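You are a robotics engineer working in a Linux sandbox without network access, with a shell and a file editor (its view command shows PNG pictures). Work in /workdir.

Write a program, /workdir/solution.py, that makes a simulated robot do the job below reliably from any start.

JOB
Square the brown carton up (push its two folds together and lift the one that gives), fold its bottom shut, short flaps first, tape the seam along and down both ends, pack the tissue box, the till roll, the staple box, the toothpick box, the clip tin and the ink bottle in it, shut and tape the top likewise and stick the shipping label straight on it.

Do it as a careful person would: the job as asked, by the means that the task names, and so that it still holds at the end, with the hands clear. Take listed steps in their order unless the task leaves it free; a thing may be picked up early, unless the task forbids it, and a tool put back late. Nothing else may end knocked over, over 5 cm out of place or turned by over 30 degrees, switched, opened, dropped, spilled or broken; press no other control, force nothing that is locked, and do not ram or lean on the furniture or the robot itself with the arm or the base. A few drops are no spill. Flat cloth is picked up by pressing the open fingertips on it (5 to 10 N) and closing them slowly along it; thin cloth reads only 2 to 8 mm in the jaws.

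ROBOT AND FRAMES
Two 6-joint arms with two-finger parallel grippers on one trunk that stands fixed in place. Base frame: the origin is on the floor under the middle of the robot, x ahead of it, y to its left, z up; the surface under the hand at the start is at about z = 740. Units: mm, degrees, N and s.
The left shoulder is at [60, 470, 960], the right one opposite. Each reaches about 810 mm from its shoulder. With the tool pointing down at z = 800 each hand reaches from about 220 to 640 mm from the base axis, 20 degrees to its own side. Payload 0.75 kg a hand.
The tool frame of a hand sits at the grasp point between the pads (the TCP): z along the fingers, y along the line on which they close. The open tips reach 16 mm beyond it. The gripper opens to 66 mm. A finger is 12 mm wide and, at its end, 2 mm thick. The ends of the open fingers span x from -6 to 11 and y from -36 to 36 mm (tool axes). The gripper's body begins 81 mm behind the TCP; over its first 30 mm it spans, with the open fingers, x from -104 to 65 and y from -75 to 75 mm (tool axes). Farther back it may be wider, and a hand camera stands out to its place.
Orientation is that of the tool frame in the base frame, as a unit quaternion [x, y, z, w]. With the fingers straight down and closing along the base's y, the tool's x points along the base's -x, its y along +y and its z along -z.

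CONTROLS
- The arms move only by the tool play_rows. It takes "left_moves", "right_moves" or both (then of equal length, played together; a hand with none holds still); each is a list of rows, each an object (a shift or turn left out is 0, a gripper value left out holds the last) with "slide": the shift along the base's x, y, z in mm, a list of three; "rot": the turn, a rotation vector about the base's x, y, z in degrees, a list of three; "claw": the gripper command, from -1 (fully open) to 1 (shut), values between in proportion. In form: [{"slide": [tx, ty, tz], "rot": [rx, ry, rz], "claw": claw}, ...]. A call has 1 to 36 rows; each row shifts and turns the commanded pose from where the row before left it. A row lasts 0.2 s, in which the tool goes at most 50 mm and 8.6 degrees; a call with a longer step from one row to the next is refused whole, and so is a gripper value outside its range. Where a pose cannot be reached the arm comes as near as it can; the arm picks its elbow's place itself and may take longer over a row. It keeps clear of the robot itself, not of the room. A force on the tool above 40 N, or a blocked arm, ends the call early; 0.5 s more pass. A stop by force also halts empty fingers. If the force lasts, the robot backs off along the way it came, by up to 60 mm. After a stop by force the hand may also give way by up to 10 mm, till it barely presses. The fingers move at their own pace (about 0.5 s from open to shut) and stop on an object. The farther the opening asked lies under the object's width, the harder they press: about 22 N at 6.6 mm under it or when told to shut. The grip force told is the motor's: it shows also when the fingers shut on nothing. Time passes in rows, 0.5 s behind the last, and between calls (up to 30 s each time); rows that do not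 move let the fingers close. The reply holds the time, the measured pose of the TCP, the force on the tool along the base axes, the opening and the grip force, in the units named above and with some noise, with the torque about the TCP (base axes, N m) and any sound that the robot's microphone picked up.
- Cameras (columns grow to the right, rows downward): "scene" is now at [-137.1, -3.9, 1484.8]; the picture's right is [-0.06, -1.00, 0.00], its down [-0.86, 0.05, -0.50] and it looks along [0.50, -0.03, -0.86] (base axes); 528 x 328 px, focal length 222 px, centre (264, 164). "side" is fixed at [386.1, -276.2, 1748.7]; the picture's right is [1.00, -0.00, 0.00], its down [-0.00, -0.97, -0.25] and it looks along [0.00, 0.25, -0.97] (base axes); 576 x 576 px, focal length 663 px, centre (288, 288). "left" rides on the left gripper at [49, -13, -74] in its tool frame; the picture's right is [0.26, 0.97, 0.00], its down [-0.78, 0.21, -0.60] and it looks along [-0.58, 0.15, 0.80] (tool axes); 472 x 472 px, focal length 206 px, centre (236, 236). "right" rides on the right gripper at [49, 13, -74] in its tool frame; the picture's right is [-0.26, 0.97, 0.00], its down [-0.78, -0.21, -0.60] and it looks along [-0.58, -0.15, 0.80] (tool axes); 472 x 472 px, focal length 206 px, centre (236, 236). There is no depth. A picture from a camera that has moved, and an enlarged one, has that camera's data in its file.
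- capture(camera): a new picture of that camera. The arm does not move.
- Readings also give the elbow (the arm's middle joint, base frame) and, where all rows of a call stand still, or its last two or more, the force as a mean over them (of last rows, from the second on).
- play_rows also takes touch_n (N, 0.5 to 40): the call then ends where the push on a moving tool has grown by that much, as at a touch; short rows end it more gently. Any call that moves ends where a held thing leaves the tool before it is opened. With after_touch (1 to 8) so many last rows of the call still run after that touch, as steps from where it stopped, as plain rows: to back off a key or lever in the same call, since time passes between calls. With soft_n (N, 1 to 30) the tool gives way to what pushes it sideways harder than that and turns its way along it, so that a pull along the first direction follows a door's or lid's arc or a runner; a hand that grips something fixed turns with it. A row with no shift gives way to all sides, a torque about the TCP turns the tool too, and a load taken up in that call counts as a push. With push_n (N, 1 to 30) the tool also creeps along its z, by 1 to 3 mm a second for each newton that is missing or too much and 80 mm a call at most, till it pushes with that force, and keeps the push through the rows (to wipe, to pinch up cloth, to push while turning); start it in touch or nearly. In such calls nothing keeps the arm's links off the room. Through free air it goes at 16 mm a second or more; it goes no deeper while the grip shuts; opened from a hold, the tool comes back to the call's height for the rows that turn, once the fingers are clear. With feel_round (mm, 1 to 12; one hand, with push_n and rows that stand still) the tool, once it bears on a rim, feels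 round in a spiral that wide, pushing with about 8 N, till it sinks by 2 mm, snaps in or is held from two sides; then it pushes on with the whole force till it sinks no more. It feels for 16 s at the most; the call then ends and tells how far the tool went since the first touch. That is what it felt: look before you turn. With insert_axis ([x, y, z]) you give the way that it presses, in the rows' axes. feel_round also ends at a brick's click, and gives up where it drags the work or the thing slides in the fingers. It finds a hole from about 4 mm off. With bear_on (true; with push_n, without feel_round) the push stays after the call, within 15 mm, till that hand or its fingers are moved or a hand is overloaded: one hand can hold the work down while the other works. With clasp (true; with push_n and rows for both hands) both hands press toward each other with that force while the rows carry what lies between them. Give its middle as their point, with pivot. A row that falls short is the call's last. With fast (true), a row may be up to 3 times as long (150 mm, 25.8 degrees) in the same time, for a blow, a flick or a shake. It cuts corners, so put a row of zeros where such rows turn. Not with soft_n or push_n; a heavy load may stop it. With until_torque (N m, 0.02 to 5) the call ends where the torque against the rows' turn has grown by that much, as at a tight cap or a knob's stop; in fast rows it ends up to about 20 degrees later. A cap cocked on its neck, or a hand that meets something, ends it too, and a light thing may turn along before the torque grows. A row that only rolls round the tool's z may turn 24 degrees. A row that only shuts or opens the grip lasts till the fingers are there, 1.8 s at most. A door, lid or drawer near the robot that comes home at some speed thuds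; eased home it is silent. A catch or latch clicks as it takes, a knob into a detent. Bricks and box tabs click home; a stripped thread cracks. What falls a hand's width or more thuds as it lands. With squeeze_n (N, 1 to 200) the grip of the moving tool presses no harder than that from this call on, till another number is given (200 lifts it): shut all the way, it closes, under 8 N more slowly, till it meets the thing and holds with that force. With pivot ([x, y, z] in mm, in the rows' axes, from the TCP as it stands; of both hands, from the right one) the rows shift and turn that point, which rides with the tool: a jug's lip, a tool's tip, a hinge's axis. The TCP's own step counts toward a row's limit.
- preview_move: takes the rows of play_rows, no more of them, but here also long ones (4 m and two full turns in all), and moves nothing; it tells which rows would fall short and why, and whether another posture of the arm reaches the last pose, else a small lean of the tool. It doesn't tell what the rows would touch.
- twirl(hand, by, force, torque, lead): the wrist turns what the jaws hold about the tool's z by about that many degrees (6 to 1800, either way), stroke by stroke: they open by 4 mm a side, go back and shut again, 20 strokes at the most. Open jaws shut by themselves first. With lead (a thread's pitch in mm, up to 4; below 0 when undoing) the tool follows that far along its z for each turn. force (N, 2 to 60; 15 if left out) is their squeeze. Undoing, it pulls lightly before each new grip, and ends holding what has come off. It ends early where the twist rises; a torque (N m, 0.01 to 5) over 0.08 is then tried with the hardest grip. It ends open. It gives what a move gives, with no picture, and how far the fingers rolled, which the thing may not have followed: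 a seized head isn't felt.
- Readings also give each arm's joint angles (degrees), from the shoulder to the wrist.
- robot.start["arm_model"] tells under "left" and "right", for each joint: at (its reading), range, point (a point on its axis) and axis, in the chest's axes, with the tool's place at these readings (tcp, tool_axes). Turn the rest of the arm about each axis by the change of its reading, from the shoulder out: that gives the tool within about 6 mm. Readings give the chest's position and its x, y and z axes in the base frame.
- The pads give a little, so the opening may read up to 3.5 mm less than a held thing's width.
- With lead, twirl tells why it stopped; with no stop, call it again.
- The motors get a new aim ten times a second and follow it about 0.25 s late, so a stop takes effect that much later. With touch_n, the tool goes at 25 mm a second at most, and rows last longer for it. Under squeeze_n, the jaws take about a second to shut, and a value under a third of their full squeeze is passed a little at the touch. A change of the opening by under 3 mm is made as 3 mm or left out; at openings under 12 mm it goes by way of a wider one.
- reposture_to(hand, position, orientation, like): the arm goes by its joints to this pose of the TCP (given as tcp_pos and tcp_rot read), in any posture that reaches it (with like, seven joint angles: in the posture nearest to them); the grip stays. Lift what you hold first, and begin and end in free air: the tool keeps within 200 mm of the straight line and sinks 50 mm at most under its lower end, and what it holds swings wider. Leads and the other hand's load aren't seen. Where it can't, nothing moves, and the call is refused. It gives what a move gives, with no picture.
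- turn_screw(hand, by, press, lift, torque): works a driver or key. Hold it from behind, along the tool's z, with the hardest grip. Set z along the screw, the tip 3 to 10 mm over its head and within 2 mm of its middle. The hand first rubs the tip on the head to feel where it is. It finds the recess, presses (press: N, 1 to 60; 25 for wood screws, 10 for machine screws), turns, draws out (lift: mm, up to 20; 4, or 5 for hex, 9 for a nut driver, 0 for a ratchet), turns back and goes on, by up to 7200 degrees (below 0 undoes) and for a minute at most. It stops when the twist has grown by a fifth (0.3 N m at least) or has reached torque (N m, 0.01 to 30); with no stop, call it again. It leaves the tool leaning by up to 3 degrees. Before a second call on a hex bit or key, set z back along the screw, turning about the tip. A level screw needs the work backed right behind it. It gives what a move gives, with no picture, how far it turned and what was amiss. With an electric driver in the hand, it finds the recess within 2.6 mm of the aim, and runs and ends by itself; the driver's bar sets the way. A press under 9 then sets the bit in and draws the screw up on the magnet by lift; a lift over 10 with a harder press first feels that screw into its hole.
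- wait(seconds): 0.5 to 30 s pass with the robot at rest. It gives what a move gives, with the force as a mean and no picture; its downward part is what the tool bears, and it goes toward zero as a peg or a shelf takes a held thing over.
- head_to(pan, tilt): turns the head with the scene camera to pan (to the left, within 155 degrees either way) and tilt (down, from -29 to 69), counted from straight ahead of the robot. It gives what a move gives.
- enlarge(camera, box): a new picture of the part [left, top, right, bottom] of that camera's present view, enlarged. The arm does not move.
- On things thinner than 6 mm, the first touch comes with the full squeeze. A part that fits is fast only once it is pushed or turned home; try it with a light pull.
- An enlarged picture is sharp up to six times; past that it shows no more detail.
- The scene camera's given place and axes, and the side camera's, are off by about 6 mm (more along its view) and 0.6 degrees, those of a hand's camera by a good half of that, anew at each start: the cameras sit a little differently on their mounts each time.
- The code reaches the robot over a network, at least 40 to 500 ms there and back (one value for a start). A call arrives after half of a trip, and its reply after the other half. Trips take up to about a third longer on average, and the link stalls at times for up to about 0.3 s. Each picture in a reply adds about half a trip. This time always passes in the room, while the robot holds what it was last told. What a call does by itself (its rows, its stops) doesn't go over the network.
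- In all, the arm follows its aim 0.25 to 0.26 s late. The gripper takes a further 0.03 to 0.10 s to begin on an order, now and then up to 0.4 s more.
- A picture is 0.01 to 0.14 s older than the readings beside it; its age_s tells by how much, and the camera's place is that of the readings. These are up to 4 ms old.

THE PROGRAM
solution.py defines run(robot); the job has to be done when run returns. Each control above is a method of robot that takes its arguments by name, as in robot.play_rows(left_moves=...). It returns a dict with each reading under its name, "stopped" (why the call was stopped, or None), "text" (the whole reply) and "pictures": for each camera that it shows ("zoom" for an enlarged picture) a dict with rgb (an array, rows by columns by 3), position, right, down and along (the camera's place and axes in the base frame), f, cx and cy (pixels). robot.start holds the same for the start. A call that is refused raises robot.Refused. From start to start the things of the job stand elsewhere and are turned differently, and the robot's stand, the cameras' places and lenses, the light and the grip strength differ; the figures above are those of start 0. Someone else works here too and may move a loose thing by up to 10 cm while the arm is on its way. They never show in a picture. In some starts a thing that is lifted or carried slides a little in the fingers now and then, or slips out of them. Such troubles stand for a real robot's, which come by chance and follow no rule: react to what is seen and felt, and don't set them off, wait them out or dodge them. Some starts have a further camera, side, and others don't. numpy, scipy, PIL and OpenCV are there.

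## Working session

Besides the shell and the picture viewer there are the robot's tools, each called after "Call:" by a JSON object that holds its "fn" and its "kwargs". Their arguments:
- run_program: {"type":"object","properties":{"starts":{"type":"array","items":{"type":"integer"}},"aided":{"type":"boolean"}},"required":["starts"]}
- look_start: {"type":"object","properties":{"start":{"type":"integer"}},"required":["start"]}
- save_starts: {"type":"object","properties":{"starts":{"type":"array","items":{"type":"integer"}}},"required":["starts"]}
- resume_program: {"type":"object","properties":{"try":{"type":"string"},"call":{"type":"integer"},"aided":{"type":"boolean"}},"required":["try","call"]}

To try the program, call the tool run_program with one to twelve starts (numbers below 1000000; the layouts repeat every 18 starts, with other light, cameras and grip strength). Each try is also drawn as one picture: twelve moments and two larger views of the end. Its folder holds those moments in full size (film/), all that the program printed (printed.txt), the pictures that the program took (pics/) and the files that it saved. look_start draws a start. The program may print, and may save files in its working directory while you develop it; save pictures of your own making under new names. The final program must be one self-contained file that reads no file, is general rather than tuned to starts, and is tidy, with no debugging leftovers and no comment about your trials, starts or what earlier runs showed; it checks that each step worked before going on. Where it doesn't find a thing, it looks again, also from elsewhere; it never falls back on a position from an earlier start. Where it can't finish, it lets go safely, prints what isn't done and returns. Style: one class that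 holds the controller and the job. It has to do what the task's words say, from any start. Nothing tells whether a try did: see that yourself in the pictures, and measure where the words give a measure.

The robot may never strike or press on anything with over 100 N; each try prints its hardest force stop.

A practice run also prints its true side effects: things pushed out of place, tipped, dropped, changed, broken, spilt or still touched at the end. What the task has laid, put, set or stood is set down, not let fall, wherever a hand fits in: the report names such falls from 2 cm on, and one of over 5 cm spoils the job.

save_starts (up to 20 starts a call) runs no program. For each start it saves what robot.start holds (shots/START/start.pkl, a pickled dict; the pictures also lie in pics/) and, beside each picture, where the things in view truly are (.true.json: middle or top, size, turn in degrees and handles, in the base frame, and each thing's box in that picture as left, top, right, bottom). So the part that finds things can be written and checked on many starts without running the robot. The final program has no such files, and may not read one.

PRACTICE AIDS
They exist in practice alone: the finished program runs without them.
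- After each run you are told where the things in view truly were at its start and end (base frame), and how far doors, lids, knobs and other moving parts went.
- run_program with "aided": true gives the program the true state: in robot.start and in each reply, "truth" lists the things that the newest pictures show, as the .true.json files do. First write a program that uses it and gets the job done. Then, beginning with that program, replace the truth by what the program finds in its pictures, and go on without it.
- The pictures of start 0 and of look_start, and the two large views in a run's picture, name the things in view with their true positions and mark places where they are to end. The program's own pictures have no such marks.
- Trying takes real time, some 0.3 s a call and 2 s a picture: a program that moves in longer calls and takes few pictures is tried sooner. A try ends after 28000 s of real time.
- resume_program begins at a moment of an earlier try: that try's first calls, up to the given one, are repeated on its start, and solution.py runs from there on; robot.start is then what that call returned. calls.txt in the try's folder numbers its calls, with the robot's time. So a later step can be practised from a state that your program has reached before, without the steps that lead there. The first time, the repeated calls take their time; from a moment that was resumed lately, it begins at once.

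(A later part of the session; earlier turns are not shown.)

Call:
{"fn": "run_program", "kwargs": {"starts": [55,56,57,58,61,62,66,69,83,85], "aided": true}}

```text
start 55: the program ran to its end; ended at 1439 s after 943 calls; force stops 0; side effects: none; picture: runs/125_start55/film.png
truly, at the start (base frame, mm): tissue box middle [415.0, 258.0, 768.0], turned 2.0 degrees; brown carton inside top [443.0, -63.0, 823.0], turned -111.0 degrees; till roll middle [421.0, 102.0, 776.0], turned -88.0 degrees; staple box middle [318.0, 254.0, 761.0], turned 2.0 degrees; toothpick box middle [325.0, 98.0, 763.0], turned 2.0 degrees; clip tin middle [321.0, 176.0, 762.0], turned -88.0 degrees; ink bottle middle [418.0, 180.0, 779.0], turned -88.0 degrees; shipping label middle [533.0, 184.0, 823.0], turned -88.0 degrees; brown carton back bottom flap middle [341.0, -194.0, 751.0], turned to 0.0 degrees (shut 90.0, open 0.0); brown carton front bottom flap middle [400.0, -46.0, 742.0], turned to 0.0 degrees (shut 90.0, open 0.0); goods board middle [453.0, 181.0, 744.0], turned -88.0 degrees; brown carton left bottom flap middle [413.0, -24.0, 748.0], turned to 0.0 degrees (shut 90.0, open 0.0); label feeder middle [559.0, 185.0, 785.0], turned -88.0 degrees; brown carton back wall middle [426.0, -228.0, 751.0], turned to 178.0 degrees (shut 90.0, open 0.0); brown carton left wall middle [494.0, -56.0, 748.0], turned to 2.0 degrees (shut 90.0, open 0.0); brown carton back top flap middle [511.0, -261.0, 751.0], turned to 0.0 degrees (shut 90.0, open 0.0)
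truly, at the end (base frame, mm): brown carton middle [449.0, -207.0, 792.0], turned -89.0 degrees; tissue box middle [394.0, -261.0, 767.0], turned -43.0 degrees; brown carton inside top [367.0, -207.0, 748.0], turned -89.0 degrees; till roll middle [408.0, -147.0, 776.0], turned -108.0 degrees; staple box middle [346.0, -162.0, 760.0], turned -47.0 degrees; toothpick box middle [346.0, -161.0, 788.0], turned 132.0 degrees; clip tin middle [392.0, -259.0, 801.0], turned 8.0 degrees; ink bottle middle [323.0, -214.0, 775.0], turned -120.0 degrees; shipping label middle [326.0, -196.0, 845.0], turned 180.0 degrees; brown carton right top flap middle [366.0, -276.0, 839.0], turned to 90.0 degrees (shut 90.0, open 0.0); red tape gun middle [501.0, -481.0, 777.0], turned 3.0 degrees; brown carton right wall middle [368.0, -317.0, 792.0], turned to 88.0 degrees (shut 90.0, open 0.0); tape gun board middle [514.0, -484.0, 744.0], turned -88.0 degrees; brown carton back top flap middle [326.0, -213.0, 843.0], turned to 90.3 degrees (shut 90.0, open 0.0); brown carton front top flap middle [408.0, -207.0, 843.0], turned to 90.2 degrees (shut 90.0, open 0.0); brown carton back wall middle [285.0, -213.0, 792.0], turned to 92.0 degrees (shut 90.0, open 0.0)
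truly, parts that move: brown carton back bottom flap turns from 90 (shut) to 0 (open) degrees: 0 at the start, -6.9 to 90.3 on the way, 90 at the end; brown carton front bottom flap turns from 90 (shut) to 0 (open) degrees: 0 at the start, -0.7 to 90.3 on the way, 90 at the end; brown carton left bottom flap turns from 90 (shut) to 0 (open) degrees: 0 at the start, -0.5 to 93.2 on the way, 89.7 at the end; brown carton back wall turns from 90 (shut) to 0 (open) degrees: 178 at the start, 45 to 178 on the way, 92 at the end; brown carton left wall turns from 90 (shut) to 0 (open) degrees: 2 at the start, 2 to 135 on the way, 88 at the end; brown carton back top flap turns from 90 (shut) to 0 (open) degrees: 0 at the start, -0.6 to 90.3 on the way, 90.3 at the end; brown carton right bottom flap turns from 90 (shut) to 0 (open) degrees: -0 at the start, -0 to 105.5 on the way, 89.8 at the end; brown carton left top flap turns from 90 (shut) to 0 (open) degrees: 0 at the start, -3.3 to 100.4 on the way, 90 at the end

start 56: the program ran to its end; ended at 1638 s after 825 calls; force stops 0; side effects: none; picture: runs/125_start56/film.png
truly, at the start (base frame, mm): brown carton middle [441.0, -155.0, 742.0], turned -102.0 degrees; tissue box middle [403.0, 194.0, 768.0], turned 1.0 degrees; brown carton inside top [397.0, -146.0, 823.0], turned -102.0 degrees; till roll middle [406.0, 38.0, 776.0], turned -89.0 degrees; staple box middle [306.0, 192.0, 761.0], turned 1.0 degrees; toothpick box middle [309.0, 36.0, 763.0], turned 1.0 degrees; clip tin middle [308.0, 114.0, 762.0], turned -89.0 degrees; ink bottle middle [405.0, 116.0, 779.0], turned -89.0 degrees; shipping label middle [520.0, 118.0, 823.0], turned -89.0 degrees; brown carton back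 wall middle [406.0, -312.0, 751.0], turned to 178.0 degrees (shut 90.0, open 0.0); brown carton back bottom flap middle [317.0, -292.0, 751.0], turned to 0.0 degrees (shut 90.0, open 0.0); brown carton back top flap middle [495.0, -331.0, 751.0], turned to 0.0 degrees (shut 90.0, open 0.0); brown carton left wall middle [446.0, -131.0, 748.0], turned to 2.0 degrees (shut 90.0, open 0.0); brown carton front bottom flap middle [351.0, -136.0, 742.0], turned to 0.0 degrees (shut 90.0, open 0.0); brown carton front top flap middle [530.0, -175.0, 742.0], turned to 0.0 degrees (shut 90.0, open 0.0); brown carton left bottom flap middle [361.0, -112.0, 748.0], turned to 0.0 degrees (shut 90.0, open 0.0)
truly, at the end (base frame, mm): brown carton middle [453.0, -202.0, 792.0], turned -85.0 degrees; tissue box middle [405.0, -265.0, 767.0], turned -39.0 degrees; brown carton inside top [371.0, -210.0, 748.0], turned -85.0 degrees; till roll middle [409.0, -146.0, 776.0], turned -123.0 degrees; staple box middle [342.0, -168.0, 760.0], turned -42.0 degrees; toothpick box middle [343.0, -167.0, 788.0], turned 138.0 degrees; clip tin middle [400.0, -263.0, 801.0], turned 172.0 degrees; ink bottle middle [316.0, -222.0, 775.0], turned 32.0 degrees; shipping label middle [334.0, -186.0, 845.0], turned -177.0 degrees; red tape gun middle [415.0, -546.0, 777.0], turned 3.0 degrees; tape gun board middle [425.0, -551.0, 744.0], turned -88.0 degrees; brown carton right top flap middle [376.0, -278.0, 839.0], turned to 89.9 degrees (shut 90.0, open 0.0); brown carton right wall middle [381.0, -319.0, 792.0], turned to 88.0 degrees (shut 90.0, open 0.0); brown carton back top flap middle [331.0, -219.0, 843.0], turned to 90.2 degrees (shut 90.0, open 0.0); brown carton front top flap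 middle [412.0, -206.0, 843.0], turned to 90.1 degrees (shut 90.0, open 0.0); brown carton back wall middle [290.0, -222.0, 792.0], turned to 92.0 degrees (shut 90.0, open 0.0)
truly, parts that move: brown carton back wall turns from 90 (shut) to 0 (open) degrees: 178 at the start, 45 to 178 on the way, 92 at the end; brown carton back bottom flap turns from 90 (shut) to 0 (open) degrees: 0 at the start, -8.1 to 90.3 on the way, 90 at the end; brown carton back top flap turns from 90 (shut) to 0 (open) degrees: 0 at the start, 0 to 90.3 on the way, 90.2 at the end; brown carton left wall turns from 90 (shut) to 0 (open) degrees: 2 at the start, 2 to 135 on the way, 88 at the end; brown carton front bottom flap turns from 90 (shut) to 0 (open) degrees: 0 at the start, -1.5 to 90.3 on the way, 90 at the end; brown carton front top flap turns from 90 (shut) to 0 (open) degrees: 0 at the start, -7.5 to 90.3 on the way, 90.1 at the end; brown carton left bottom flap turns from 90 (shut) to 0 (open) degrees: 0 at the start, -0.4 to 95.1 on the way, 89.7 at the end; brown carton right bottom flap turns from 90 (shut) to 0 (open) degrees: -0 at the start, -0 to 105.1 on the way, 89.7 at the end

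start 57: the program ran to its end; ended at 904 s after 512 calls; force stops 0; side effects: tc carton front bottom is still touched; tc gun is still touched; picture: runs/125_start57/film.png
truly, at the start (base frame, mm): brown carton middle [462.0, -32.0, 742.0], turned -90.0 degrees; tissue box middle [451.0, 301.0, 768.0], turned -5.0 degrees; brown carton inside top [417.0, -31.0, 823.0], turned -90.0 degrees; till roll middle [438.0, 145.0, 776.0], turned -95.0 degrees; staple box middle [354.0, 308.0, 761.0], turned -5.0 degrees; toothpick box middle [341.0, 153.0, 763.0], turned -5.0 degrees; clip tin middle [348.0, 231.0, 762.0], turned -95.0 degrees; ink bottle middle [444.0, 223.0, 779.0], turned -95.0 degrees; shipping label middle [559.0, 213.0, 823.0], turned -95.0 degrees; brown carton left bottom flap middle [374.0, -6.0, 748.0], turned to 0.0 degrees (shut 90.0, open 0.0); brown carton front bottom flap middle [370.0, -31.0, 742.0], turned to 0.0 degrees (shut 90.0, open 0.0); brown carton back bottom flap middle [370.0, -191.0, 751.0], turned to 0.0 degrees (shut 90.0, open 0.0); goods board middle [479.0, 220.0, 744.0], turned -95.0 degrees; brown carton left wall middle [462.0, -6.0, 748.0], turned to 2.0 degrees (shut 90.0, open 0.0); brown carton back wall middle [462.0, -191.0, 751.0], turned to 178.0 degrees (shut 90.0, open 0.0); label feeder middle [585.0, 211.0, 785.0], turned -95.0 degrees
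truly, at the end (base frame, mm): tissue box middle [451.0, 301.0, 768.0], turned -5.0 degrees; brown carton inside top [359.0, -132.0, 916.0], turned -86.0 degrees; till roll middle [438.0, 145.0, 776.0], turned -95.0 degrees; staple box middle [354.0, 308.0, 761.0], turned -5.0 degrees; toothpick box middle [341.0, 153.0, 763.0], turned -5.0 degrees; clip tin middle [348.0, 231.0, 762.0], turned -95.0 degrees; ink bottle middle [444.0, 223.0, 779.0], turned -95.0 degrees; shipping label middle [559.0, 213.0, 823.0], turned -95.0 degrees; brown carton front bottom flap middle [318.0, -135.0, 922.0], turned to 90.3 degrees (shut 90.0, open 0.0); brown carton left bottom flap middle [354.0, -67.0, 918.0], turned to 90.0 degrees (shut 90.0, open 0.0); brown carton left wall middle [351.0, -26.0, 871.0], turned to 89.7 degrees (shut 90.0, open 0.0); brown carton back bottom flap middle [400.0, -130.0, 922.0], turned to 90.3 degrees (shut 90.0, open 0.0); brown carton right bottom flap middle [365.0, -199.0, 918.0], turned to 90.0 degrees (shut 90.0, open 0.0); red tape gun middle [371.0, -321.0, 1059.0], turned 91.0 degrees; brown carton front top flap middle [277.0, -138.0, 780.0], turned to -0.9 degrees (shut 90.0, open 0.0); brown carton back wall middle [441.0, -127.0, 871.0], turned to 90.3 degrees (shut 90.0, open 0.0)
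truly, parts that move: brown carton left bottom flap turns from 90 (shut) to 0 (open) degrees: 0 at the start, 0 to 91.3 on the way, 90 at the end; brown carton front bottom flap turns from 90 (shut) to 0 (open) degrees: 0 at the start, -1.6 to 90.3 on the way, 90.3 at the end; brown carton back bottom flap turns from 90 (shut) to 0 (open) degrees: 0 at the start, -6.8 to 90.3 on the way, 90.3 at the end; brown carton left wall turns from 90 (shut) to 0 (open) degrees: 2 at the start, 2 to 135 on the way, 89.7 at the end; brown carton back wall turns from 90 (shut) to 0 (open) degrees: 178 at the start, 45 to 178 on the way, 90.3 at the end; brown carton left top flap turns from 90 (shut) to 0 (open) degrees: 0 at the start, 0 to 0 on the way, 0 at the end; brown carton front top flap turns from 90 (shut) to 0 (open) degrees: 0 at the start, -0.9 to 0 on the way, -0.9 at the end; brown carton right bottom flap turns from 90 (shut) to 0 (open) degrees: -0 at the start, -0 to 102.3 on the way, 90 at the end

start 58: the program ran to its end; ended at 1505 s after 894 calls; force stops 0; side effects: none; picture: runs/125_start58/film.png
truly, at the start (base frame, mm): brown carton middle [517.0, -65.0, 742.0], turned -78.0 degrees; tissue box middle [396.0, 193.0, 768.0], turned 96.0 degrees; brown carton inside top [474.0, -75.0, 823.0], turned -78.0 degrees; till roll middle [551.0, 209.0, 776.0], turned 6.0 degrees; staple box middle [406.0, 97.0, 761.0], turned 96.0 degrees; toothpick box middle [561.0, 112.0, 763.0], turned 96.0 degrees; clip tin middle [483.0, 105.0, 762.0], turned 6.0 degrees; ink bottle middle [474.0, 201.0, 779.0], turned 6.0 degrees; shipping label middle [462.0, 315.0, 823.0], turned 6.0 degrees; label feeder middle [460.0, 341.0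, 785.0], turned 6.0 degrees; goods board middle [470.0, 236.0, 744.0], turned 6.0 degrees; brown carton left bottom flap middle [426.0, -60.0, 748.0], turned to 0.0 degrees (shut 90.0, open 0.0); brown carton front bottom flap middle [428.0, -85.0, 742.0], turned to 0.0 degrees (shut 90.0, open 0.0); brown carton left wall middle [512.0, -41.0, 748.0], turned to 2.0 degrees (shut 90.0, open 0.0); brown carton left top flap middle [597.0, -22.0, 748.0], turned to 0.0 degrees (shut 90.0, open 0.0); brown carton back bottom flap middle [462.0, -241.0, 751.0], turned to 0.0 degrees (shut 90.0, open 0.0)
truly, at the end (base frame, mm): brown carton middle [512.0, -201.0, 792.0], turned -86.0 degrees; tissue box middle [463.0, -261.0, 767.0], turned -40.0 degrees; brown carton inside top [430.0, -207.0, 748.0], turned -86.0 degrees; till roll middle [466.0, -147.0, 776.0], turned -89.0 degrees; staple box middle [400.0, -160.0, 760.0], turned 137.0 degrees; toothpick box middle [400.0, -161.0, 788.0], turned -43.0 degrees; clip tin middle [461.0, -260.0, 801.0], turned -10.0 degrees; ink bottle middle [382.0, -218.0, 775.0], turned -26.0 degrees; shipping label middle [389.0, -178.0, 845.0], turned -176.0 degrees; brown carton right top flap middle [434.0, -275.0, 839.0], turned to 90.0 degrees (shut 90.0, open 0.0); brown carton right wall middle [437.0, -316.0, 792.0], turned to 88.0 degrees (shut 90.0, open 0.0); label feeder middle [460.0, 341.0, 785.0], turned 6.0 degrees; brown carton back top flap middle [390.0, -215.0, 843.0], turned to 90.3 degrees (shut 90.0, open 0.0); red tape gun middle [575.0, -451.0, 777.0], turned 4.0 degrees; brown carton back wall middle [349.0, -217.0, 792.0], turned to 92.0 degrees (shut 90.0, open 0.0); tape gun board middle [586.0, -453.0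, 744.0], turned -86.0 degrees
truly, parts that move: brown carton left bottom flap turns from 90 (shut) to 0 (open) degrees: 0 at the start, 0 to 101 on the way, 89.7 at the end; brown carton front bottom flap turns from 90 (shut) to 0 (open) degrees: 0 at the start, -0.9 to 90.3 on the way, 90 at the end; brown carton left wall turns from 90 (shut) to 0 (open) degrees: 2 at the start, 2 to 135 on the way, 88 at the end; brown carton left top flap turns from 90 (shut) to 0 (open) degrees: 0 at the start, -2.5 to 99.4 on the way, 90 at the end; brown carton back bottom flap turns from 90 (shut) to 0 (open) degrees: 0 at the start, -9.3 to 90.3 on the way, 90 at the end; brown carton right bottom flap turns from 90 (shut) to 0 (open) degrees: -0 at the start, -0 to 103.2 on the way, 89.8 at the end; brown carton front top flap turns from 90 (shut) to 0 (open) degrees: 0 at the start, -6.9 to 90.3 on the way, 90.2 at the end; brown carton back wall turns from 90 (shut) to 0 (open) degrees: 178 at the start, 45 to 178 on the way, 92 at the end

start 61: the program ran to its end; ended at 1411 s after 853 calls; force stops 0; side effects: none; picture: runs/125_start61/film.png
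truly, at the start (base frame, mm): tissue box middle [421.0, 195.0, 768.0], turned 68.0 degrees; brown carton inside top [458.0, -129.0, 823.0], turned -98.0 degrees; till roll middle [565.0, 136.0, 776.0], turned -22.0 degrees; staple box middle [384.0, 105.0, 761.0], turned 68.0 degrees; toothpick box middle [529.0, 46.0, 763.0], turned 68.0 degrees; clip tin middle [456.0, 76.0, 762.0], turned -22.0 degrees; ink bottle middle [493.0, 166.0, 779.0], turned -22.0 degrees; shipping label middle [536.0, 272.0, 823.0], turned -22.0 degrees; brown carton front bottom flap middle [412.0, -123.0, 742.0], turned to 0.0 degrees (shut 90.0, open 0.0); brown carton left bottom flap middle [419.0, -99.0, 748.0], turned to 0.0 degrees (shut 90.0, open 0.0); brown carton back bottom flap middle [390.0, -282.0, 751.0], turned to 0.0 degrees (shut 90.0, open 0.0); brown carton left wall middle [506.0, -111.0, 748.0], turned to 2.0 degrees (shut 90.0, open 0.0); brown carton back wall middle [481.0, -294.0, 751.0], turned to 178.0 degrees (shut 90.0, open 0.0); brown carton left top flap middle [593.0, -123.0, 748.0], turned to 0.0 degrees (shut 90.0, open 0.0); brown carton front top flap middle [593.0, -148.0, 742.0], turned to 0.0 degrees (shut 90.0, open 0.0); brown carton back top flap middle [571.0, -306.0, 751.0], turned to 0.0 degrees (shut 90.0, open 0.0)
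truly, at the end (base frame, mm): brown carton middle [469.0, -205.0, 792.0], turned -85.0 degrees; tissue box middle [416.0, -262.0, 767.0], turned 142.0 degrees; brown carton inside top [387.0, -212.0, 748.0], turned -85.0 degrees; till roll middle [419.0, -147.0, 776.0], turned -29.0 degrees; staple box middle [359.0, -166.0, 760.0], turned 137.0 degrees; toothpick box middle [360.0, -167.0, 788.0], turned 137.0 degrees; clip tin middle [419.0, -264.0, 801.0], turned -120.0 degrees; ink bottle middle [339.0, -221.0, 775.0], turned 46.0 degrees; shipping label middle [345.0, -192.0, 845.0], turned -176.0 degrees; red tape gun middle [452.0, -510.0, 777.0], turned -11.0 degrees; brown carton right top flap middle [392.0, -278.0, 839.0], turned to 90.0 degrees (shut 90.0, open 0.0); tape gun board middle [466.0, -519.0, 744.0], turned -100.0 degrees; brown carton right wall middle [396.0, -319.0, 792.0], turned to 89.4 degrees (shut 90.0, open 0.0); brown carton back top flap middle [346.0, -216.0, 843.0], turned to 90.2 degrees (shut 90.0, open 0.0); brown carton front top flap middle [428.0, -208.0, 843.0], turned to 90.2 degrees (shut 90.0, open 0.0); brown carton back wall middle [306.0, -220.0, 792.0], turned to 90.6 degrees (shut 90.0, open 0.0)
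truly, parts that move: brown carton front bottom flap turns from 90 (shut) to 0 (open) degrees: 0 at the start, -1.5 to 90.3 on the way, 90 at the end; brown carton left bottom flap turns from 90 (shut) to 0 (open) degrees: 0 at the start, 0 to 99.3 on the way, 89.7 at the end; brown carton back bottom flap turns from 90 (shut) to 0 (open) degrees: 0 at the start, -6.8 to 90.3 on the way, 90 at the end; brown carton left wall turns from 90 (shut) to 0 (open) degrees: 2 at the start, 2 to 135 on the way, 89.4 at the end; brown carton back wall turns from 90 (shut) to 0 (open) degrees: 178 at the start, 45 to 178 on the way, 90.6 at the end; brown carton left top flap turns from 90 (shut) to 0 (open) degrees: 0 at the start, -2.7 to 96 on the way, 90 at the end; brown carton front top flap turns from 90 (shut) to 0 (open) degrees: 0 at the start, -6.5 to 90.3 on the way, 90.2 at the end; brown carton back top flap turns from 90 (shut) to 0 (open) degrees: 0 at the start, 0 to 90.3 on the way, 90.2 at the end

start 62: the program ran to its end; ended at 1425 s after 887 calls; force stops 0; side effects: tc carton back top is still touched; tc carton front top is still touched; picture: runs/125_start62/film.png
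truly, at the start (base frame, mm): tissue box middle [524.0, 239.0, 768.0], turned -23.0 degrees; brown carton inside top [447.0, -122.0, 823.0], turned -94.0 degrees; till roll middle [465.0, 95.0, 776.0], turned -113.0 degrees; staple box middle [435.0, 276.0, 761.0], turned -23.0 degrees; toothpick box middle [375.0, 132.0, 763.0], turned -23.0 degrees; clip tin middle [405.0, 204.0, 762.0], turned -113.0 degrees; ink bottle middle [495.0, 167.0, 779.0], turned -113.0 degrees; shipping label middle [601.0, 123.0, 823.0], turned -113.0 degrees; brown carton left bottom flap middle [406.0, -95.0, 748.0], turned to 0.0 degrees (shut 90.0, open 0.0); brown carton front bottom flap middle [400.0, -120.0, 742.0], turned to 0.0 degrees (shut 90.0, open 0.0); brown carton left wall middle [493.0, -100.0, 748.0], turned to 2.0 degrees (shut 90.0, open 0.0); brown carton back bottom flap middle [390.0, -279.0, 751.0], turned to 0.0 degrees (shut 90.0, open 0.0); brown carton back wall middle [481.0, -285.0, 751.0], turned to 178.0 degrees (shut 90.0, open 0.0); goods board middle [527.0, 154.0, 744.0], turned -113.0 degrees; brown carton left top flap middle [580.0, -106.0, 748.0], turned to 0.0 degrees (shut 90.0, open 0.0); brown carton front top flap middle [582.0, -131.0, 742.0], turned to 0.0 degrees (shut 90.0, open 0.0)
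truly, at the end (base frame, mm): brown carton middle [507.0, -256.0, 792.0], turned -82.0 degrees; tissue box middle [457.0, -318.0, 767.0], turned -35.0 degrees; brown carton inside top [426.0, -267.0, 748.0], turned -82.0 degrees; till roll middle [456.0, -197.0, 776.0], turned 98.0 degrees; staple box middle [388.0, -222.0, 760.0], turned 141.0 degrees; toothpick box middle [387.0, -223.0, 788.0], turned 142.0 degrees; clip tin middle [456.0, -317.0, 801.0], turned -8.0 degrees; ink bottle middle [373.0, -285.0, 775.0], turned -136.0 degrees; shipping label middle [601.0, 123.0, 823.0], turned -113.0 degrees; brown carton right top flap middle [435.0, -333.0, 839.0], turned to 89.7 degrees (shut 90.0, open 0.0); brown carton back top flap middle [386.0, -273.0, 843.0], turned to 89.6 degrees (shut 90.0, open 0.0); brown carton right wall middle [441.0, -373.0, 792.0], turned to 89.8 degrees (shut 90.0, open 0.0); brown carton front top flap middle [467.0, -262.0, 843.0], turned to 90.0 degrees (shut 90.0, open 0.0); brown carton back wall middle [345.0, -278.0, 792.0], turned to 90.2 degrees (shut 90.0, open 0.0); brown carton left top flap middle [417.0, -202.0, 839.0], turned to 89.7 degrees (shut 90.0, open 0.0); brown carton back bottom flap middle [386.0, -273.0, 742.0], turned to 90.0 degrees (shut 90.0, open 0.0)
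truly, parts that move: brown carton left bottom flap turns from 90 (shut) to 0 (open) degrees: 0 at the start, 0 to 94.7 on the way, 89.7 at the end; brown carton front bottom flap turns from 90 (shut) to 0 (open) degrees: 0 at the start, -1.5 to 90.3 on the way, 90 at the end; brown carton left wall turns from 90 (shut) to 0 (open) degrees: 2 at the start, 2 to 135 on the way, 89.8 at the end; brown carton back bottom flap turns from 90 (shut) to 0 (open) degrees: 0 at the start, -7.4 to 90.3 on the way, 90 at the end; brown carton back wall turns from 90 (shut) to 0 (open) degrees: 178 at the start, 45 to 178 on the way, 90.2 at the end; brown carton left top flap turns from 90 (shut) to 0 (open) degrees: 0 at the start, -2.9 to 91.3 on the way, 89.7 at the end; brown carton front top flap turns from 90 (shut) to 0 (open) degrees: 0 at the start, -5.9 to 90.3 on the way, 90 at the end; brown carton right bottom flap turns from 90 (shut) to 0 (open) degrees: -0 at the start, -0 to 102.9 on the way, 89.8 at the end

start 66: the program ran to its end; ended at 403 s after 224 calls; force stops 0; side effects: tc carton front bottom is still touched; picture: runs/125_start66/film.png
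truly, at the start (base frame, mm): brown carton middle [505.0, -128.0, 742.0], turned -83.0 degrees; tissue box middle [419.0, 192.0, 768.0], turned 7.0 degrees; brown carton inside top [461.0, -133.0, 823.0], turned -83.0 degrees; till roll middle [436.0, 37.0, 776.0], turned -83.0 degrees; staple box middle [322.0, 180.0, 761.0], turned 7.0 degrees; toothpick box middle [340.0, 25.0, 763.0], turned 7.0 degrees; clip tin middle [331.0, 103.0, 762.0], turned -83.0 degrees; ink bottle middle [427.0, 114.0, 779.0], turned -83.0 degrees; shipping label middle [542.0, 127.0, 823.0], turned -83.0 degrees; goods board middle [462.0, 118.0, 744.0], turned -83.0 degrees; brown carton left bottom flap middle [416.0, -113.0, 748.0], turned to 0.0 degrees (shut 90.0, open 0.0); brown carton front bottom flap middle [415.0, -139.0, 742.0], turned to 0.0 degrees (shut 90.0, open 0.0); label feeder middle [567.0, 130.0, 785.0], turned -83.0 degrees; brown carton left wall middle [503.0, -103.0, 748.0], turned to 2.0 degrees (shut 90.0, open 0.0); brown carton back bottom flap middle [433.0, -298.0, 751.0], turned to 0.0 degrees (shut 90.0, open 0.0); brown carton back wall middle [524.0, -287.0, 751.0], turned to 178.0 degrees (shut 90.0, open 0.0)
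truly, at the end (base frame, mm): brown carton middle [283.0, -211.0, 871.0], turned -88.0 degrees; tissue box middle [419.0, 192.0, 768.0], turned 7.0 degrees; brown carton inside top [365.0, -208.0, 916.0], turned -88.0 degrees; till roll middle [436.0, 37.0, 776.0], turned -83.0 degrees; staple box middle [322.0, 180.0, 761.0], turned 7.0 degrees; toothpick box middle [340.0, 25.0, 763.0], turned 7.0 degrees; clip tin middle [331.0, 103.0, 762.0], turned -83.0 degrees; ink bottle middle [427.0, 114.0, 779.0], turned -83.0 degrees; shipping label middle [542.0, 127.0, 823.0], turned -83.0 degrees; brown carton front bottom flap middle [324.0, -209.0, 925.0], turned to 85.8 degrees (shut 90.0, open 0.0); brown carton left bottom flap middle [362.0, -141.0, 919.0], turned to 89.5 degrees (shut 90.0, open 0.0); brown carton left wall middle [361.0, -101.0, 871.0], turned to 89.9 degrees (shut 90.0, open 0.0); brown carton back bottom flap middle [414.0, -205.0, 946.0], turned to 53.3 degrees (shut 90.0, open 0.0); brown carton right bottom flap middle [368.0, -274.0, 919.0], turned to 89.5 degrees (shut 90.0, open 0.0); brown carton back wall middle [447.0, -204.0, 871.0], turned to 90.1 degrees (shut 90.0, open 0.0); brown carton front top flap middle [283.0, -211.0, 780.0], turned to -0.5 degrees (shut 90.0, open 0.0)
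truly, parts that move: brown carton left bottom flap turns from 90 (shut) to 0 (open) degrees: 0 at the start, 0 to 95.8 on the way, 89.5 at the end; brown carton front bottom flap turns from 90 (shut) to 0 (open) degrees: 0 at the start, -1.5 to 90.3 on the way, 85.8 at the end; brown carton left wall turns from 90 (shut) to 0 (open) degrees: 2 at the start, 2 to 134.9 on the way, 89.9 at the end; brown carton back bottom flap turns from 90 (shut) to 0 (open) degrees: 0 at the start, -6.8 to 90.3 on the way, 53.3 at the end; brown carton back wall turns from 90 (shut) to 0 (open) degrees: 178 at the start, 45.1 to 178 on the way, 90.1 at the end; brown carton right bottom flap turns from 90 (shut) to 0 (open) degrees: -0 at the start, -0.4 to 103.5 on the way, 89.5 at the end; brown carton left top flap turns from 90 (shut) to 0 (open) degrees: 0 at the start, -0.8 to 0 on the way, -0.8 at the end; brown carton front top flap turns from 90 (shut) to 0 (open) degrees: 0 at the start, -0.5 to 0 on the way, -0.5 at the end

start 69: the program ran to its end; ended at 1482 s after 871 calls; force stops 0; side effects: none; picture: runs/125_start69/film.png
truly, at the start (base frame, mm): brown carton middle [454.0, -93.0, 742.0], turned -97.0 degrees; tissue box middle [477.0, 318.0, 768.0], turned -26.0 degrees; brown carton inside top [410.0, -88.0, 823.0], turned -97.0 degrees; till roll middle [408.0, 179.0, 776.0], turned -116.0 degrees; staple box middle [390.0, 361.0, 761.0], turned -26.0 degrees; toothpick box middle [321.0, 222.0, 763.0], turned -26.0 degrees; clip tin middle [355.0, 292.0, 762.0], turned -116.0 degrees; ink bottle middle [442.0, 248.0, 779.0], turned -116.0 degrees; shipping label middle [545.0, 197.0, 823.0], turned -116.0 degrees;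 goods board middle [473.0, 233.0, 744.0], turned -116.0 degrees; brown carton left bottom flap middle [370.0, -58.0, 748.0], turned to 0.0 degrees (shut 90.0, open 0.0); brown carton front bottom flap middle [363.0, -82.0, 742.0], turned to 0.0 degrees (shut 90.0, open 0.0); label feeder middle [568.0, 186.0, 785.0], turned -116.0 degrees; brown carton back bottom flap middle [344.0, -241.0, 751.0], turned to 0.0 degrees (shut 90.0, open 0.0); brown carton left wall middle [457.0, -69.0, 748.0], turned to 2.0 degrees (shut 90.0, open 0.0); brown carton back wall middle [434.0, -252.0, 751.0], turned to 178.0 degrees (shut 90.0, open 0.0)
truly, at the end (base frame, mm): brown carton middle [464.0, -200.0, 792.0], turned -81.0 degrees; tissue box middle [415.0, -261.0, 767.0], turned 146.0 degrees; brown carton inside top [383.0, -213.0, 748.0], turned -81.0 degrees; till roll middle [410.0, -147.0, 776.0], turned 95.0 degrees; staple box middle [352.0, -166.0, 760.0], turned -38.0 degrees; toothpick box middle [351.0, -167.0, 788.0], turned -38.0 degrees; clip tin middle [417.0, -261.0, 801.0], turned 10.0 degrees; ink bottle middle [335.0, -226.0, 775.0], turned -121.0 degrees; shipping label middle [336.0, -194.0, 845.0], turned -171.0 degrees; red tape gun middle [435.0, -438.0, 777.0], turned -1.0 degrees; brown carton right top flap middle [393.0, -279.0, 839.0], turned to 89.9 degrees (shut 90.0, open 0.0); brown carton right wall middle [399.0, -319.0, 792.0], turned to 89.6 degrees (shut 90.0, open 0.0); tape gun board middle [454.0, -443.0, 744.0], turned -92.0 degrees; brown carton back top flap middle [342.0, -220.0, 843.0], turned to 90.2 degrees (shut 90.0, open 0.0); brown carton front top flap middle [423.0, -206.0, 843.0], turned to 90.1 degrees (shut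 90.0, open 0.0); brown carton back wall middle [302.0, -226.0, 792.0], turned to 90.4 degrees (shut 90.0, open 0.0)
truly, parts that move: brown carton left bottom flap turns from 90 (shut) to 0 (open) degrees: 0 at the start, -0.3 to 96.1 on the way, 89.7 at the end; brown carton front bottom flap turns from 90 (shut) to 0 (open) degrees: 0 at the start, -1.5 to 90.3 on the way, 90 at the end; brown carton back bottom flap turns from 90 (shut) to 0 (open) degrees: 0 at the start, -6.4 to 90.3 on the way, 90 at the end; brown carton left wall turns from 90 (shut) to 0 (open) degrees: 2 at the start, 2 to 135 on the way, 89.6 at the end; brown carton back wall turns from 90 (shut) to 0 (open) degrees: 178 at the start, 45 to 178 on the way, 90.4 at the end; brown carton right bottom flap turns from 90 (shut) to 0 (open) degrees: -0 at the start, -0 to 103.6 on the way, 89.8 at the end; brown carton left top flap turns from 90 (shut) to 0 (open) degrees: 0 at the start, -0.8 to 93.6 on the way, 89.9 at the end; brown carton front top flap turns from 90 (shut) to 0 (open) degrees: 0 at the start, -7.7 to 90.3 on the way, 90.1 at the end

start 83: the program ran to its end; ended at 1510 s after 939 calls; force stops 0; side effects: none; picture: runs/125_start83/film.png
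truly, at the start (base frame, mm): tissue box middle [579.0, 96.0, 768.0], turned -159.0 degrees; brown carton inside top [471.0, -133.0, 823.0], turned -98.0 degrees; till roll middle [523.0, 242.0, 776.0], turned 111.0 degrees; staple box middle [670.0, 131.0, 761.0], turned -159.0 degrees; toothpick box middle [614.0, 276.0, 763.0], turned -159.0 degrees; clip tin middle [642.0, 204.0, 762.0], turned 111.0 degrees; ink bottle middle [551.0, 169.0, 779.0], turned 111.0 degrees; shipping label middle [444.0, 128.0, 823.0], turned 111.0 degrees; brown carton left bottom flap middle [432.0, -103.0, 748.0], turned to 0.0 degrees (shut 90.0, open 0.0); brown carton front bottom flap middle [425.0, -127.0, 742.0], turned to 0.0 degrees (shut 90.0, open 0.0); brown carton left wall middle [519.0, -115.0, 748.0], turned to 2.0 degrees (shut 90.0, open 0.0); brown carton back bottom flap middle [403.0, -286.0, 751.0], turned to 0.0 degrees (shut 90.0, open 0.0); brown carton back wall middle [494.0, -298.0, 751.0], turned to 178.0 degrees (shut 90.0, open 0.0); brown carton left top flap middle [605.0, -126.0, 748.0], turned to 0.0 degrees (shut 90.0, open 0.0); brown carton front top flap middle [606.0, -152.0, 742.0], turned to 0.0 degrees (shut 90.0, open 0.0); label feeder middle [420.0, 119.0, 785.0], turned 111.0 degrees
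truly, at the end (base frame, mm): brown carton middle [452.0, -205.0, 792.0], turned -87.0 degrees; tissue box middle [401.0, -260.0, 767.0], turned 140.0 degrees; brown carton inside top [370.0, -208.0, 748.0], turned -87.0 degrees; till roll middle [405.0, -151.0, 776.0], turned 116.0 degrees; staple box middle [342.0, -165.0, 760.0], turned 136.0 degrees; toothpick box middle [343.0, -164.0, 788.0], turned 135.0 degrees; clip tin middle [399.0, -263.0, 801.0], turned 99.0 degrees; ink bottle middle [322.0, -220.0, 775.0], turned -140.0 degrees; shipping label middle [327.0, -180.0, 845.0], turned -179.0 degrees; red tape gun middle [439.0, -547.0, 777.0], turned 1.0 degrees; brown carton right top flap middle [372.0, -277.0, 839.0], turned to 89.8 degrees (shut 90.0, open 0.0); tape gun board middle [458.0, -551.0, 744.0], turned -90.0 degrees; brown carton right wall middle [375.0, -318.0, 792.0], turned to 88.2 degrees (shut 90.0, open 0.0); brown carton back top flap middle [330.0, -215.0, 843.0], turned to 90.1 degrees (shut 90.0, open 0.0); brown carton front top flap middle [412.0, -207.0, 843.0], turned to 90.0 degrees (shut 90.0, open 0.0); brown carton back wall middle [289.0, -217.0, 792.0], turned to 91.8 degrees (shut 90.0, open 0.0)
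truly, parts that move: brown carton left bottom flap turns from 90 (shut) to 0 (open) degrees: 0 at the start, 0 to 103 on the way, 89.7 at the end; brown carton front bottom flap turns from 90 (shut) to 0 (open) degrees: 0 at the start, -1.5 to 90.3 on the way, 90 at the end; brown carton left wall turns from 90 (shut) to 0 (open) degrees: 2 at the start, 2 to 135 on the way, 88.2 at the end; brown carton back bottom flap turns from 90 (shut) to 0 (open) degrees: 0 at the start, -8.1 to 90.3 on the way, 90 at the end; brown carton back wall turns from 90 (shut) to 0 (open) degrees: 178 at the start, 45 to 178 on the way, 91.8 at the end; brown carton left top flap turns from 90 (shut) to 0 (open) degrees: 0 at the start, -2.6 to 102.6 on the way, 89.8 at the end; brown carton front top flap turns from 90 (shut) to 0 (open) degrees: 0 at the start, -7.3 to 90.3 on the way, 90 at the end; brown carton right bottom flap turns from 90 (shut) to 0 (open) degrees: -0 at the start, -0 to 102.9 on the way, 89.8 at the end

start 85: the program ran to its end; ended at 1771 s after 1007 calls; force stops 0; side effects: none; picture: runs/125_start85/film.png
truly, at the start (base frame, mm): tissue box middle [664.0, 107.0, 768.0], turned -115.0 degrees; brown carton inside top [466.0, -198.0, 823.0], turned -99.0 degrees; till roll middle [522.0, 172.0, 776.0], turned 155.0 degrees; staple box middle [704.0, 195.0, 761.0], turned -115.0 degrees; toothpick box middle [563.0, 260.0, 763.0], turned -115.0 degrees; clip tin middle [634.0, 228.0, 762.0], turned 155.0 degrees; ink bottle middle [593.0, 139.0, 779.0], turned 155.0 degrees; shipping label middle [545.0, 35.0, 823.0], turned 155.0 degrees; brown carton left bottom flap middle [427.0, -167.0, 748.0], turned to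 0.0 degrees (shut 90.0, open 0.0); brown carton front bottom flap middle [420.0, -191.0, 742.0], turned to 0.0 degrees (shut 90.0, open 0.0); brown carton left wall middle [514.0, -180.0, 748.0], turned to 2.0 degrees (shut 90.0, open 0.0); brown carton back bottom flap middle [396.0, -349.0, 751.0], turned to 0.0 degrees (shut 90.0, open 0.0); label feeder middle [534.0, 11.0, 785.0], turned 155.0 degrees; brown carton back wall middle [486.0, -363.0, 751.0], turned to 178.0 degrees (shut 90.0, open 0.0); brown carton left top flap middle [600.0, -194.0, 748.0], turned to 0.0 degrees (shut 90.0, open 0.0); brown carton front top flap middle [600.0, -219.0, 742.0], turned to 0.0 degrees (shut 90.0, open 0.0)
truly, at the end (base frame, mm): brown carton middle [481.0, -206.0, 792.0], turned -85.0 degrees; tissue box middle [430.0, -263.0, 767.0], turned 141.0 degrees; brown carton inside top [400.0, -213.0, 748.0], turned -85.0 degrees; till roll middle [436.0, -146.0, 776.0], turned 103.0 degrees; staple box middle [370.0, -166.0, 760.0], turned -42.0 degrees; toothpick box middle [369.0, -167.0, 788.0], turned -42.0 degrees; clip tin middle [429.0, -263.0, 801.0], turned 8.0 degrees; ink bottle middle [351.0, -223.0, 775.0], turned -108.0 degrees; shipping label middle [360.0, -177.0, 845.0], turned -175.0 degrees; red tape gun middle [452.0, -595.0, 777.0], turned 14.0 degrees; brown carton right top flap middle [405.0, -279.0, 839.0], turned to 90.0 degrees (shut 90.0, open 0.0); tape gun board middle [471.0, -596.0, 744.0], turned -76.0 degrees; brown carton right wall middle [408.0, -320.0, 792.0], turned to 89.5 degrees (shut 90.0, open 0.0); brown carton back top flap middle [359.0, -217.0, 843.0], turned to 90.3 degrees (shut 90.0, open 0.0); brown carton front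 top flap middle [441.0, -210.0, 843.0], turned to 90.2 degrees (shut 90.0, open 0.0); brown carton back wall middle [318.0, -221.0, 792.0], turned to 90.4 degrees (shut 90.0, open 0.0)
truly, parts that move: brown carton left bottom flap turns from 90 (shut) to 0 (open) degrees: 0 at the start, -0.5 to 99.6 on the way, 89.7 at the end; brown carton front bottom flap turns from 90 (shut) to 0 (open) degrees: 0 at the start, -0.3 to 90.3 on the way, 90 at the end; brown carton left wall turns from 90 (shut) to 0 (open) degrees: 2 at the start, 2 to 135 on the way, 89.5 at the end; brown carton back bottom flap turns from 90 (shut) to 0 (open) degrees: 0 at the start, -6.9 to 90.3 on the way, 90 at the end; brown carton back wall turns from 90 (shut) to 0 (open) degrees: 178 at the start, 45 to 178 on the way, 90.4 at the end; brown carton left top flap turns from 90 (shut) to 0 (open) degrees: 0 at the start, -1.1 to 102.2 on the way, 90 at the end; brown carton front top flap turns from 90 (shut) to 0 (open) degrees: 0 at the start, -7.5 to 90.3 on the way, 90.2 at the end; brown carton back top flap turns from 90 (shut) to 0 (open) degrees: 0 at the start, 0 to 90.3 on the way, 90.3 at the end
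```

```bash
cd /workdir; for s in 57 62 66; do echo == $s; grep -v "stops so far" runs/125_start$s/log.txt | tail -22 | cut -c1-200; done
```

```text
== 57
[471] -80 0 12 8 0 7 at [-88  -3   8] lean 10 a=-55 pin [-20  -1  -4] wag [0 0] q=0.75 TRUE [-88  -8  11] st [8 4 0] rip
[473] -56 0 12 8 0 7 at [-61  -5   9] lean 10 a=-55 pin [-20  -1  -4] wag [-1  0] q=0.72 TRUE [-61  -9  10] st [11  7  0] rip
[475] -31 0 12 8 0 7 at [-33   1   8] lean 10 a=-55 pin [-20  -1  -4] wag [0 0] q=0.67 TRUE [-34  -4  10] st [12  7  0] rip
[477] -6 0 12 8 0 7 at [-6 -2  9] lean 9 a=-55 pin [-19  -1  -4] wag [0 0] q=0.67 TRUE [-7 -6 10] st [13  7  0] rip
[479] 19 0 12 8 0 7 at [20 -1  9] lean 9 a=-55 pin [-19  -2  -4] wag [0 0] q=0.68 TRUE [19 -4 10] st [12  8  0] rip
[481] 44 0 12 8 0 7 at [42  0 10] lean 10 a=-55 pin [-18  -2  -2] wag [0 0] q=0.68 TRUE [42 -2 11] st [13  7  0] rip
[483] 69 0 12 8 0 7 at [70  1 10] lean 9 a=-55 pin [-18  -3  -2] wag [-1  0] q=0.68 TRUE [70 -1 11] st [13  7  0] rip
[485] 94 0 12 8 0 7 at [94  0 10] lean 10 a=-55 pin [-17  -3  -2] wag [-1  0] q=0.68 TRUE [95 -1 11] st [12  7  0] rip
[487] 94 0 16 8 0 0 at [105   9  20] lean 8 a=-55 pin [-17  -4  -3] wag [-1  0] q=0.69 TRUE [105   7  21] st [ 6  1 -2] 
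[489] 106 0 26 25 0 0 at [102   4  30] lean 26 a=-55 pin [-18  -3  -3] wag [-1  0] q=0.68 TRUE [102   1  31] st [ 8 -1 -5] 
[491] 122 0 22 55 0 0 at [123  12  39] lean 58 a=-56 pin [-18  -2  -4] wag [0 0] q=0.62 TRUE [123  11  39] st [  8  -9 -15] 
[493] 134 0 6 74 0 0 at [145   7  13] lean 77 a=-56 pin [-17  -2  -4] wag [0 0] q=0.63 TRUE [145   7  13] st [  2 -13 -15] 
[495] 132 0 -12 80 0 0 at [139   4  -9] lean 83 a=-56 pin [-17  -1  -5] wag [-1  0] q=0.63 TRUE [138   3  -8] st [ -2 -15 -15] 
[497] 120.5 0 -12 80 -2.475 0 at [121  -2  -4] lean 84 a=-55 pin [-16  -1  -5] wag [0 1] q=0.63 TRUE [120  -3  -3] st [  0 -13 -15] rip
[499] 120.5 0 -12 80 -4.5 0 at [115  -7   4] lean 86 a=-56 pin [-18  -2  -4] wag [0 1] q=0.62 TRUE [116  -7   4] st [  0 -11 -15] 
[501] 120.5 0 -22 80 -4.5 0 at [112  -3   6] lean 88 a=-57 pin [-17  -1  -4] wag [ 0 -1] q=0.66 TRUE [113  -4   6] st [  0 -11 -15] rip
[503] 120.5 0 -32 80 -4.5 0 at [112  -3   6] lean 89 a=-59 pin [-16  -1  -4] wag [-1 -5] q=0.63 TRUE [113  -3   6] st [  0 -14 -15] 
[505] 120.5 0 -41 80 -4.5 0 at [112  -2   6] lean 87 a=-60 pin [-15  -1  -4] wag [-2 -9] q=0.63 TRUE [112  -3   6] st [  0 -15 -15] 
[507] 120.5 0 -41 65 -3 0 at [112   3   5] lean 75 a=-63 pin [-15  -1  -5] wag [ -6 -12] q=0.64 TRUE [111   2   6] st [  0 -15 -15] 
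[509] 120.5 0 -41 52 -3 0 at [110   7   6] lean 60 a=-68 pin [-14  -1  -5] wag [ -5 -10] q=0.61 TRUE [110   6   6] st [  0 -15 -15] 
[511] 120.5 0 -41 45 -3 0 at [111   7   6] lean 51 a=-72 pin [-12  -2  -5] wag [-3 -6] q=0.57 TRUE [110   7   6] st [  0 -15 -15] 
CRASH RuntimeError('the right arm does not reach [ 349. -381. 1075.]') [('tape', 1786), ('tape_seam', 1751), ('roll', 2245), ('roll', 1708), ('move', 839), ('follow', 2279), ('follow', 835), ('trace',
== 62
[774] -120.5 3 -30 6 3.9 0 at [-107    4  -34] lean 5 a=-21 pin [-14   1   4] wag [ 0 -7] q=0.67 st [ 0 -6  0] 
[776] -120.5 3 -18 7 3.9 0 at [-106    3  -19] lean 5 a=-21 pin [-15   0   4] wag [ 0 -7] q=0.68 st [ 0 -7  0] rip
[778] -120.5 3 -7 8 3.9 0 at [-106    4   -5] lean 7 a=-21 pin [-15   0   5] wag [ 0 -7] q=0.66 st [ 0 -6 -1] 
[780] -126 0 -5 10 0 0 at [-133   -9   -9] lean 11 a=-21 pin [-18   0   3] wag [-1 -1] q=0.66 st [ 2 -2  0] 
[782] -128 8 68 26 0 0 at [-127    5   66] lean 25 a=-21 pin [-17  -1   4] wag [0 0] q=0.69 st [4 0 1] 
[784] -90 8 68 18 0 0 at [-88  11  69] lean 18 a=-21 pin [-16  -1   4] wag [0 0] q=0.65 st [2 0 1] 
[786] -90 4 40 12 0 0 at [-90   5  44] lean 12 a=-20 pin [-17  -1   4] wag [0 0] q=0.65 st [ 2 -1 -1] 
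[788] -90 0 17 8 0 0 at [-89   0  19] lean 8 a=-21 pin [-16  -2   5] wag [-1  0] q=0.65 st [ 1 -2 -2] 
[790] -90 0 12 8 0 3.85 at [-87  -1  10] lean 7 a=-20 pin [-16  -2   6] wag [-1  0] q=0.65 st [-1 -1  0] 
[792] -90 0 12 8 0 7 at [-98 -11   4] lean 9 a=-21 pin [-17  -2   5] wag [-1  0] q=0.65 st [3 5 0] 
[794] -90 0 12 8 0 9.1 at [-105  -11   -6] lean 10 a=-20 pin [-16  -3   7] wag [-2 -2] q=0.66 st [ 8 11  0] 
[796] -90 0 12 8 0 11.2 at [-106   -4  -12] lean 11 a=-19 pin [-16  -1   5] wag [ 0 -5] q=0.64 st [10 15  0] 
[798] -90 5 12 8 0 11.2 at [-106   -2  -13] lean 10 a=-18 pin [-17  -2   6] wag [ 0 -6] q=0.68 st [15 15  0] 
[810] RESYNC left [-4.8 -2.2  8.   2.5 -9.1 -3.8]
[814] box U [ 374 -234  -86   90   52   90   42   87] q=0.62x2 off [ -2 -28  -4   0] err [-1 -1  0  0  2  2  0  0] dz -0
[818] box U [ 392 -234  -78   90   73   92   80   87] q=0.63 off [18  0  8  0] err [ 0 -1 -1  0  0 92  1 -2] dz -0
[834] grip right 21.7 29.8
[848] box U [ 418 -230  -82   90   53   91   76   84] q=0.66x8 off [26  4 -4  0] err [-1 -1  0  0  1 91 76 -4] dz -0
[863] -128 0 -41 6 0 0 at [-124    1  -37] lean 6 a=-22 pin [-11  -2   7] wag [-1  0] q=0.69x4 TRUE [-124    2  -39] st [-3 -2 -1] 
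[865] -120.5 0 -41 6 1.65 0 at [-102    5  -39] lean 3 a=-22 pin [-12  -2   6] wag [-1  0] q=0.67 TRUE [-101    4  -40] st [ 0 -5 -3] 
[881] box U [ 425 -269  -82   90   51   88   52   86] q=0.64x2 off [  7 -39   0   0] err [-1 -2  0  0  0  1  1 -1] dz -0
CRASH NotImplementedError('the left hand finds no way to hold the carton') [('tape', 1784), ('hold_flap', 1593), ('choose', 950)]
== 66
views 20 flat [ 514.5 -129.4  -83.4]
CHECKPOINT 65 square_up t=94
prise 0.5 True ground 4.4
[107] th=135 span=149 | l e=[ 1 -3 -5] r=0 f=[-3 -3  5] op=24 | r e=[1 3 3] r=1 f=[-3  0 -3] op=24
[118] box L [ 420 -224  -94   76    0    0    0    0] q=0.68x4 off [-4  2 -1 -2] err [ 9 -1  0  0  0  0  0  0] dz -0
[127] release | r e=[-7 10 10] r=2 f=[ 2  2 -7] op=2
[132] box U [ 381 -184  -74   69    0    0    0    0] q=0.68x2 off [-9 16  1 -7] err [11 -1  0  0  0  0  0  0] dz -1
CHECKPOINT 132 shut t=234
[140] release | r e=[-3  0 -2] r=1 f=[ 3  6 -9] op=3
[145] box U [ 398 -200  -69   84   -1    0   -1   21] q=0.64 off [ 8  0  6 -6] err [10 -1  0  0  0  0 -1  0] dz -1
[153] release | r e=[ 3 -1  1] r=0 f=[-3  0  3] op=3
[180] box U [ 384 -204  -76   87   57   84   16   84] q=0.53x6 off [-3 -6 -5  0] err [ 9 -1  1 -1 -5 -4 -1 -5] dz -5
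[182] box U [ 375 -209  -84   89   62   87   35   80] q=0.58x6 off [-9 -5 -7  2] err [12 -1  0  0  1  0  1 -8] dz -1
[184] box U [ 372 -209  -84   89   60   87   62   82] q=0.59x6 off [-3  0 -1  0] err [10 -1  0  0 -1 -2  0 -6] dz -1
[184] release | l e=[-3 -1 -2] r=1 f=[ 5  1 -1] op=4
[193] box U [ 375 -208  -87   90   46   88   45   87] q=0.69x16 off [ 2  0 -3  1] err [11 -2  0  0  2  1  0 87] dz -1
CHECKPOINT 193 tape t=344
[199] RESYNC left [-0.4  1.2 -2.2  0.4  1.2 -1. ]
[214] grip right 21.8 33.0
   [215] STOP stopped in row 18 (right hand): the held thing left the tool; the commanded pose is now the measured one
[215] RESYNC right [  0.4  -0.8 -18.7  -0.3  16.2  -0.6]
CRASH RuntimeError('the tape gun is not to be seen') [('tape', 1784), ('attempt', 2103), ('take_gun', 1660), ('find_gun', 1148), ('seek', 2211), ('seek', 1118), ('search', 1136)]
```

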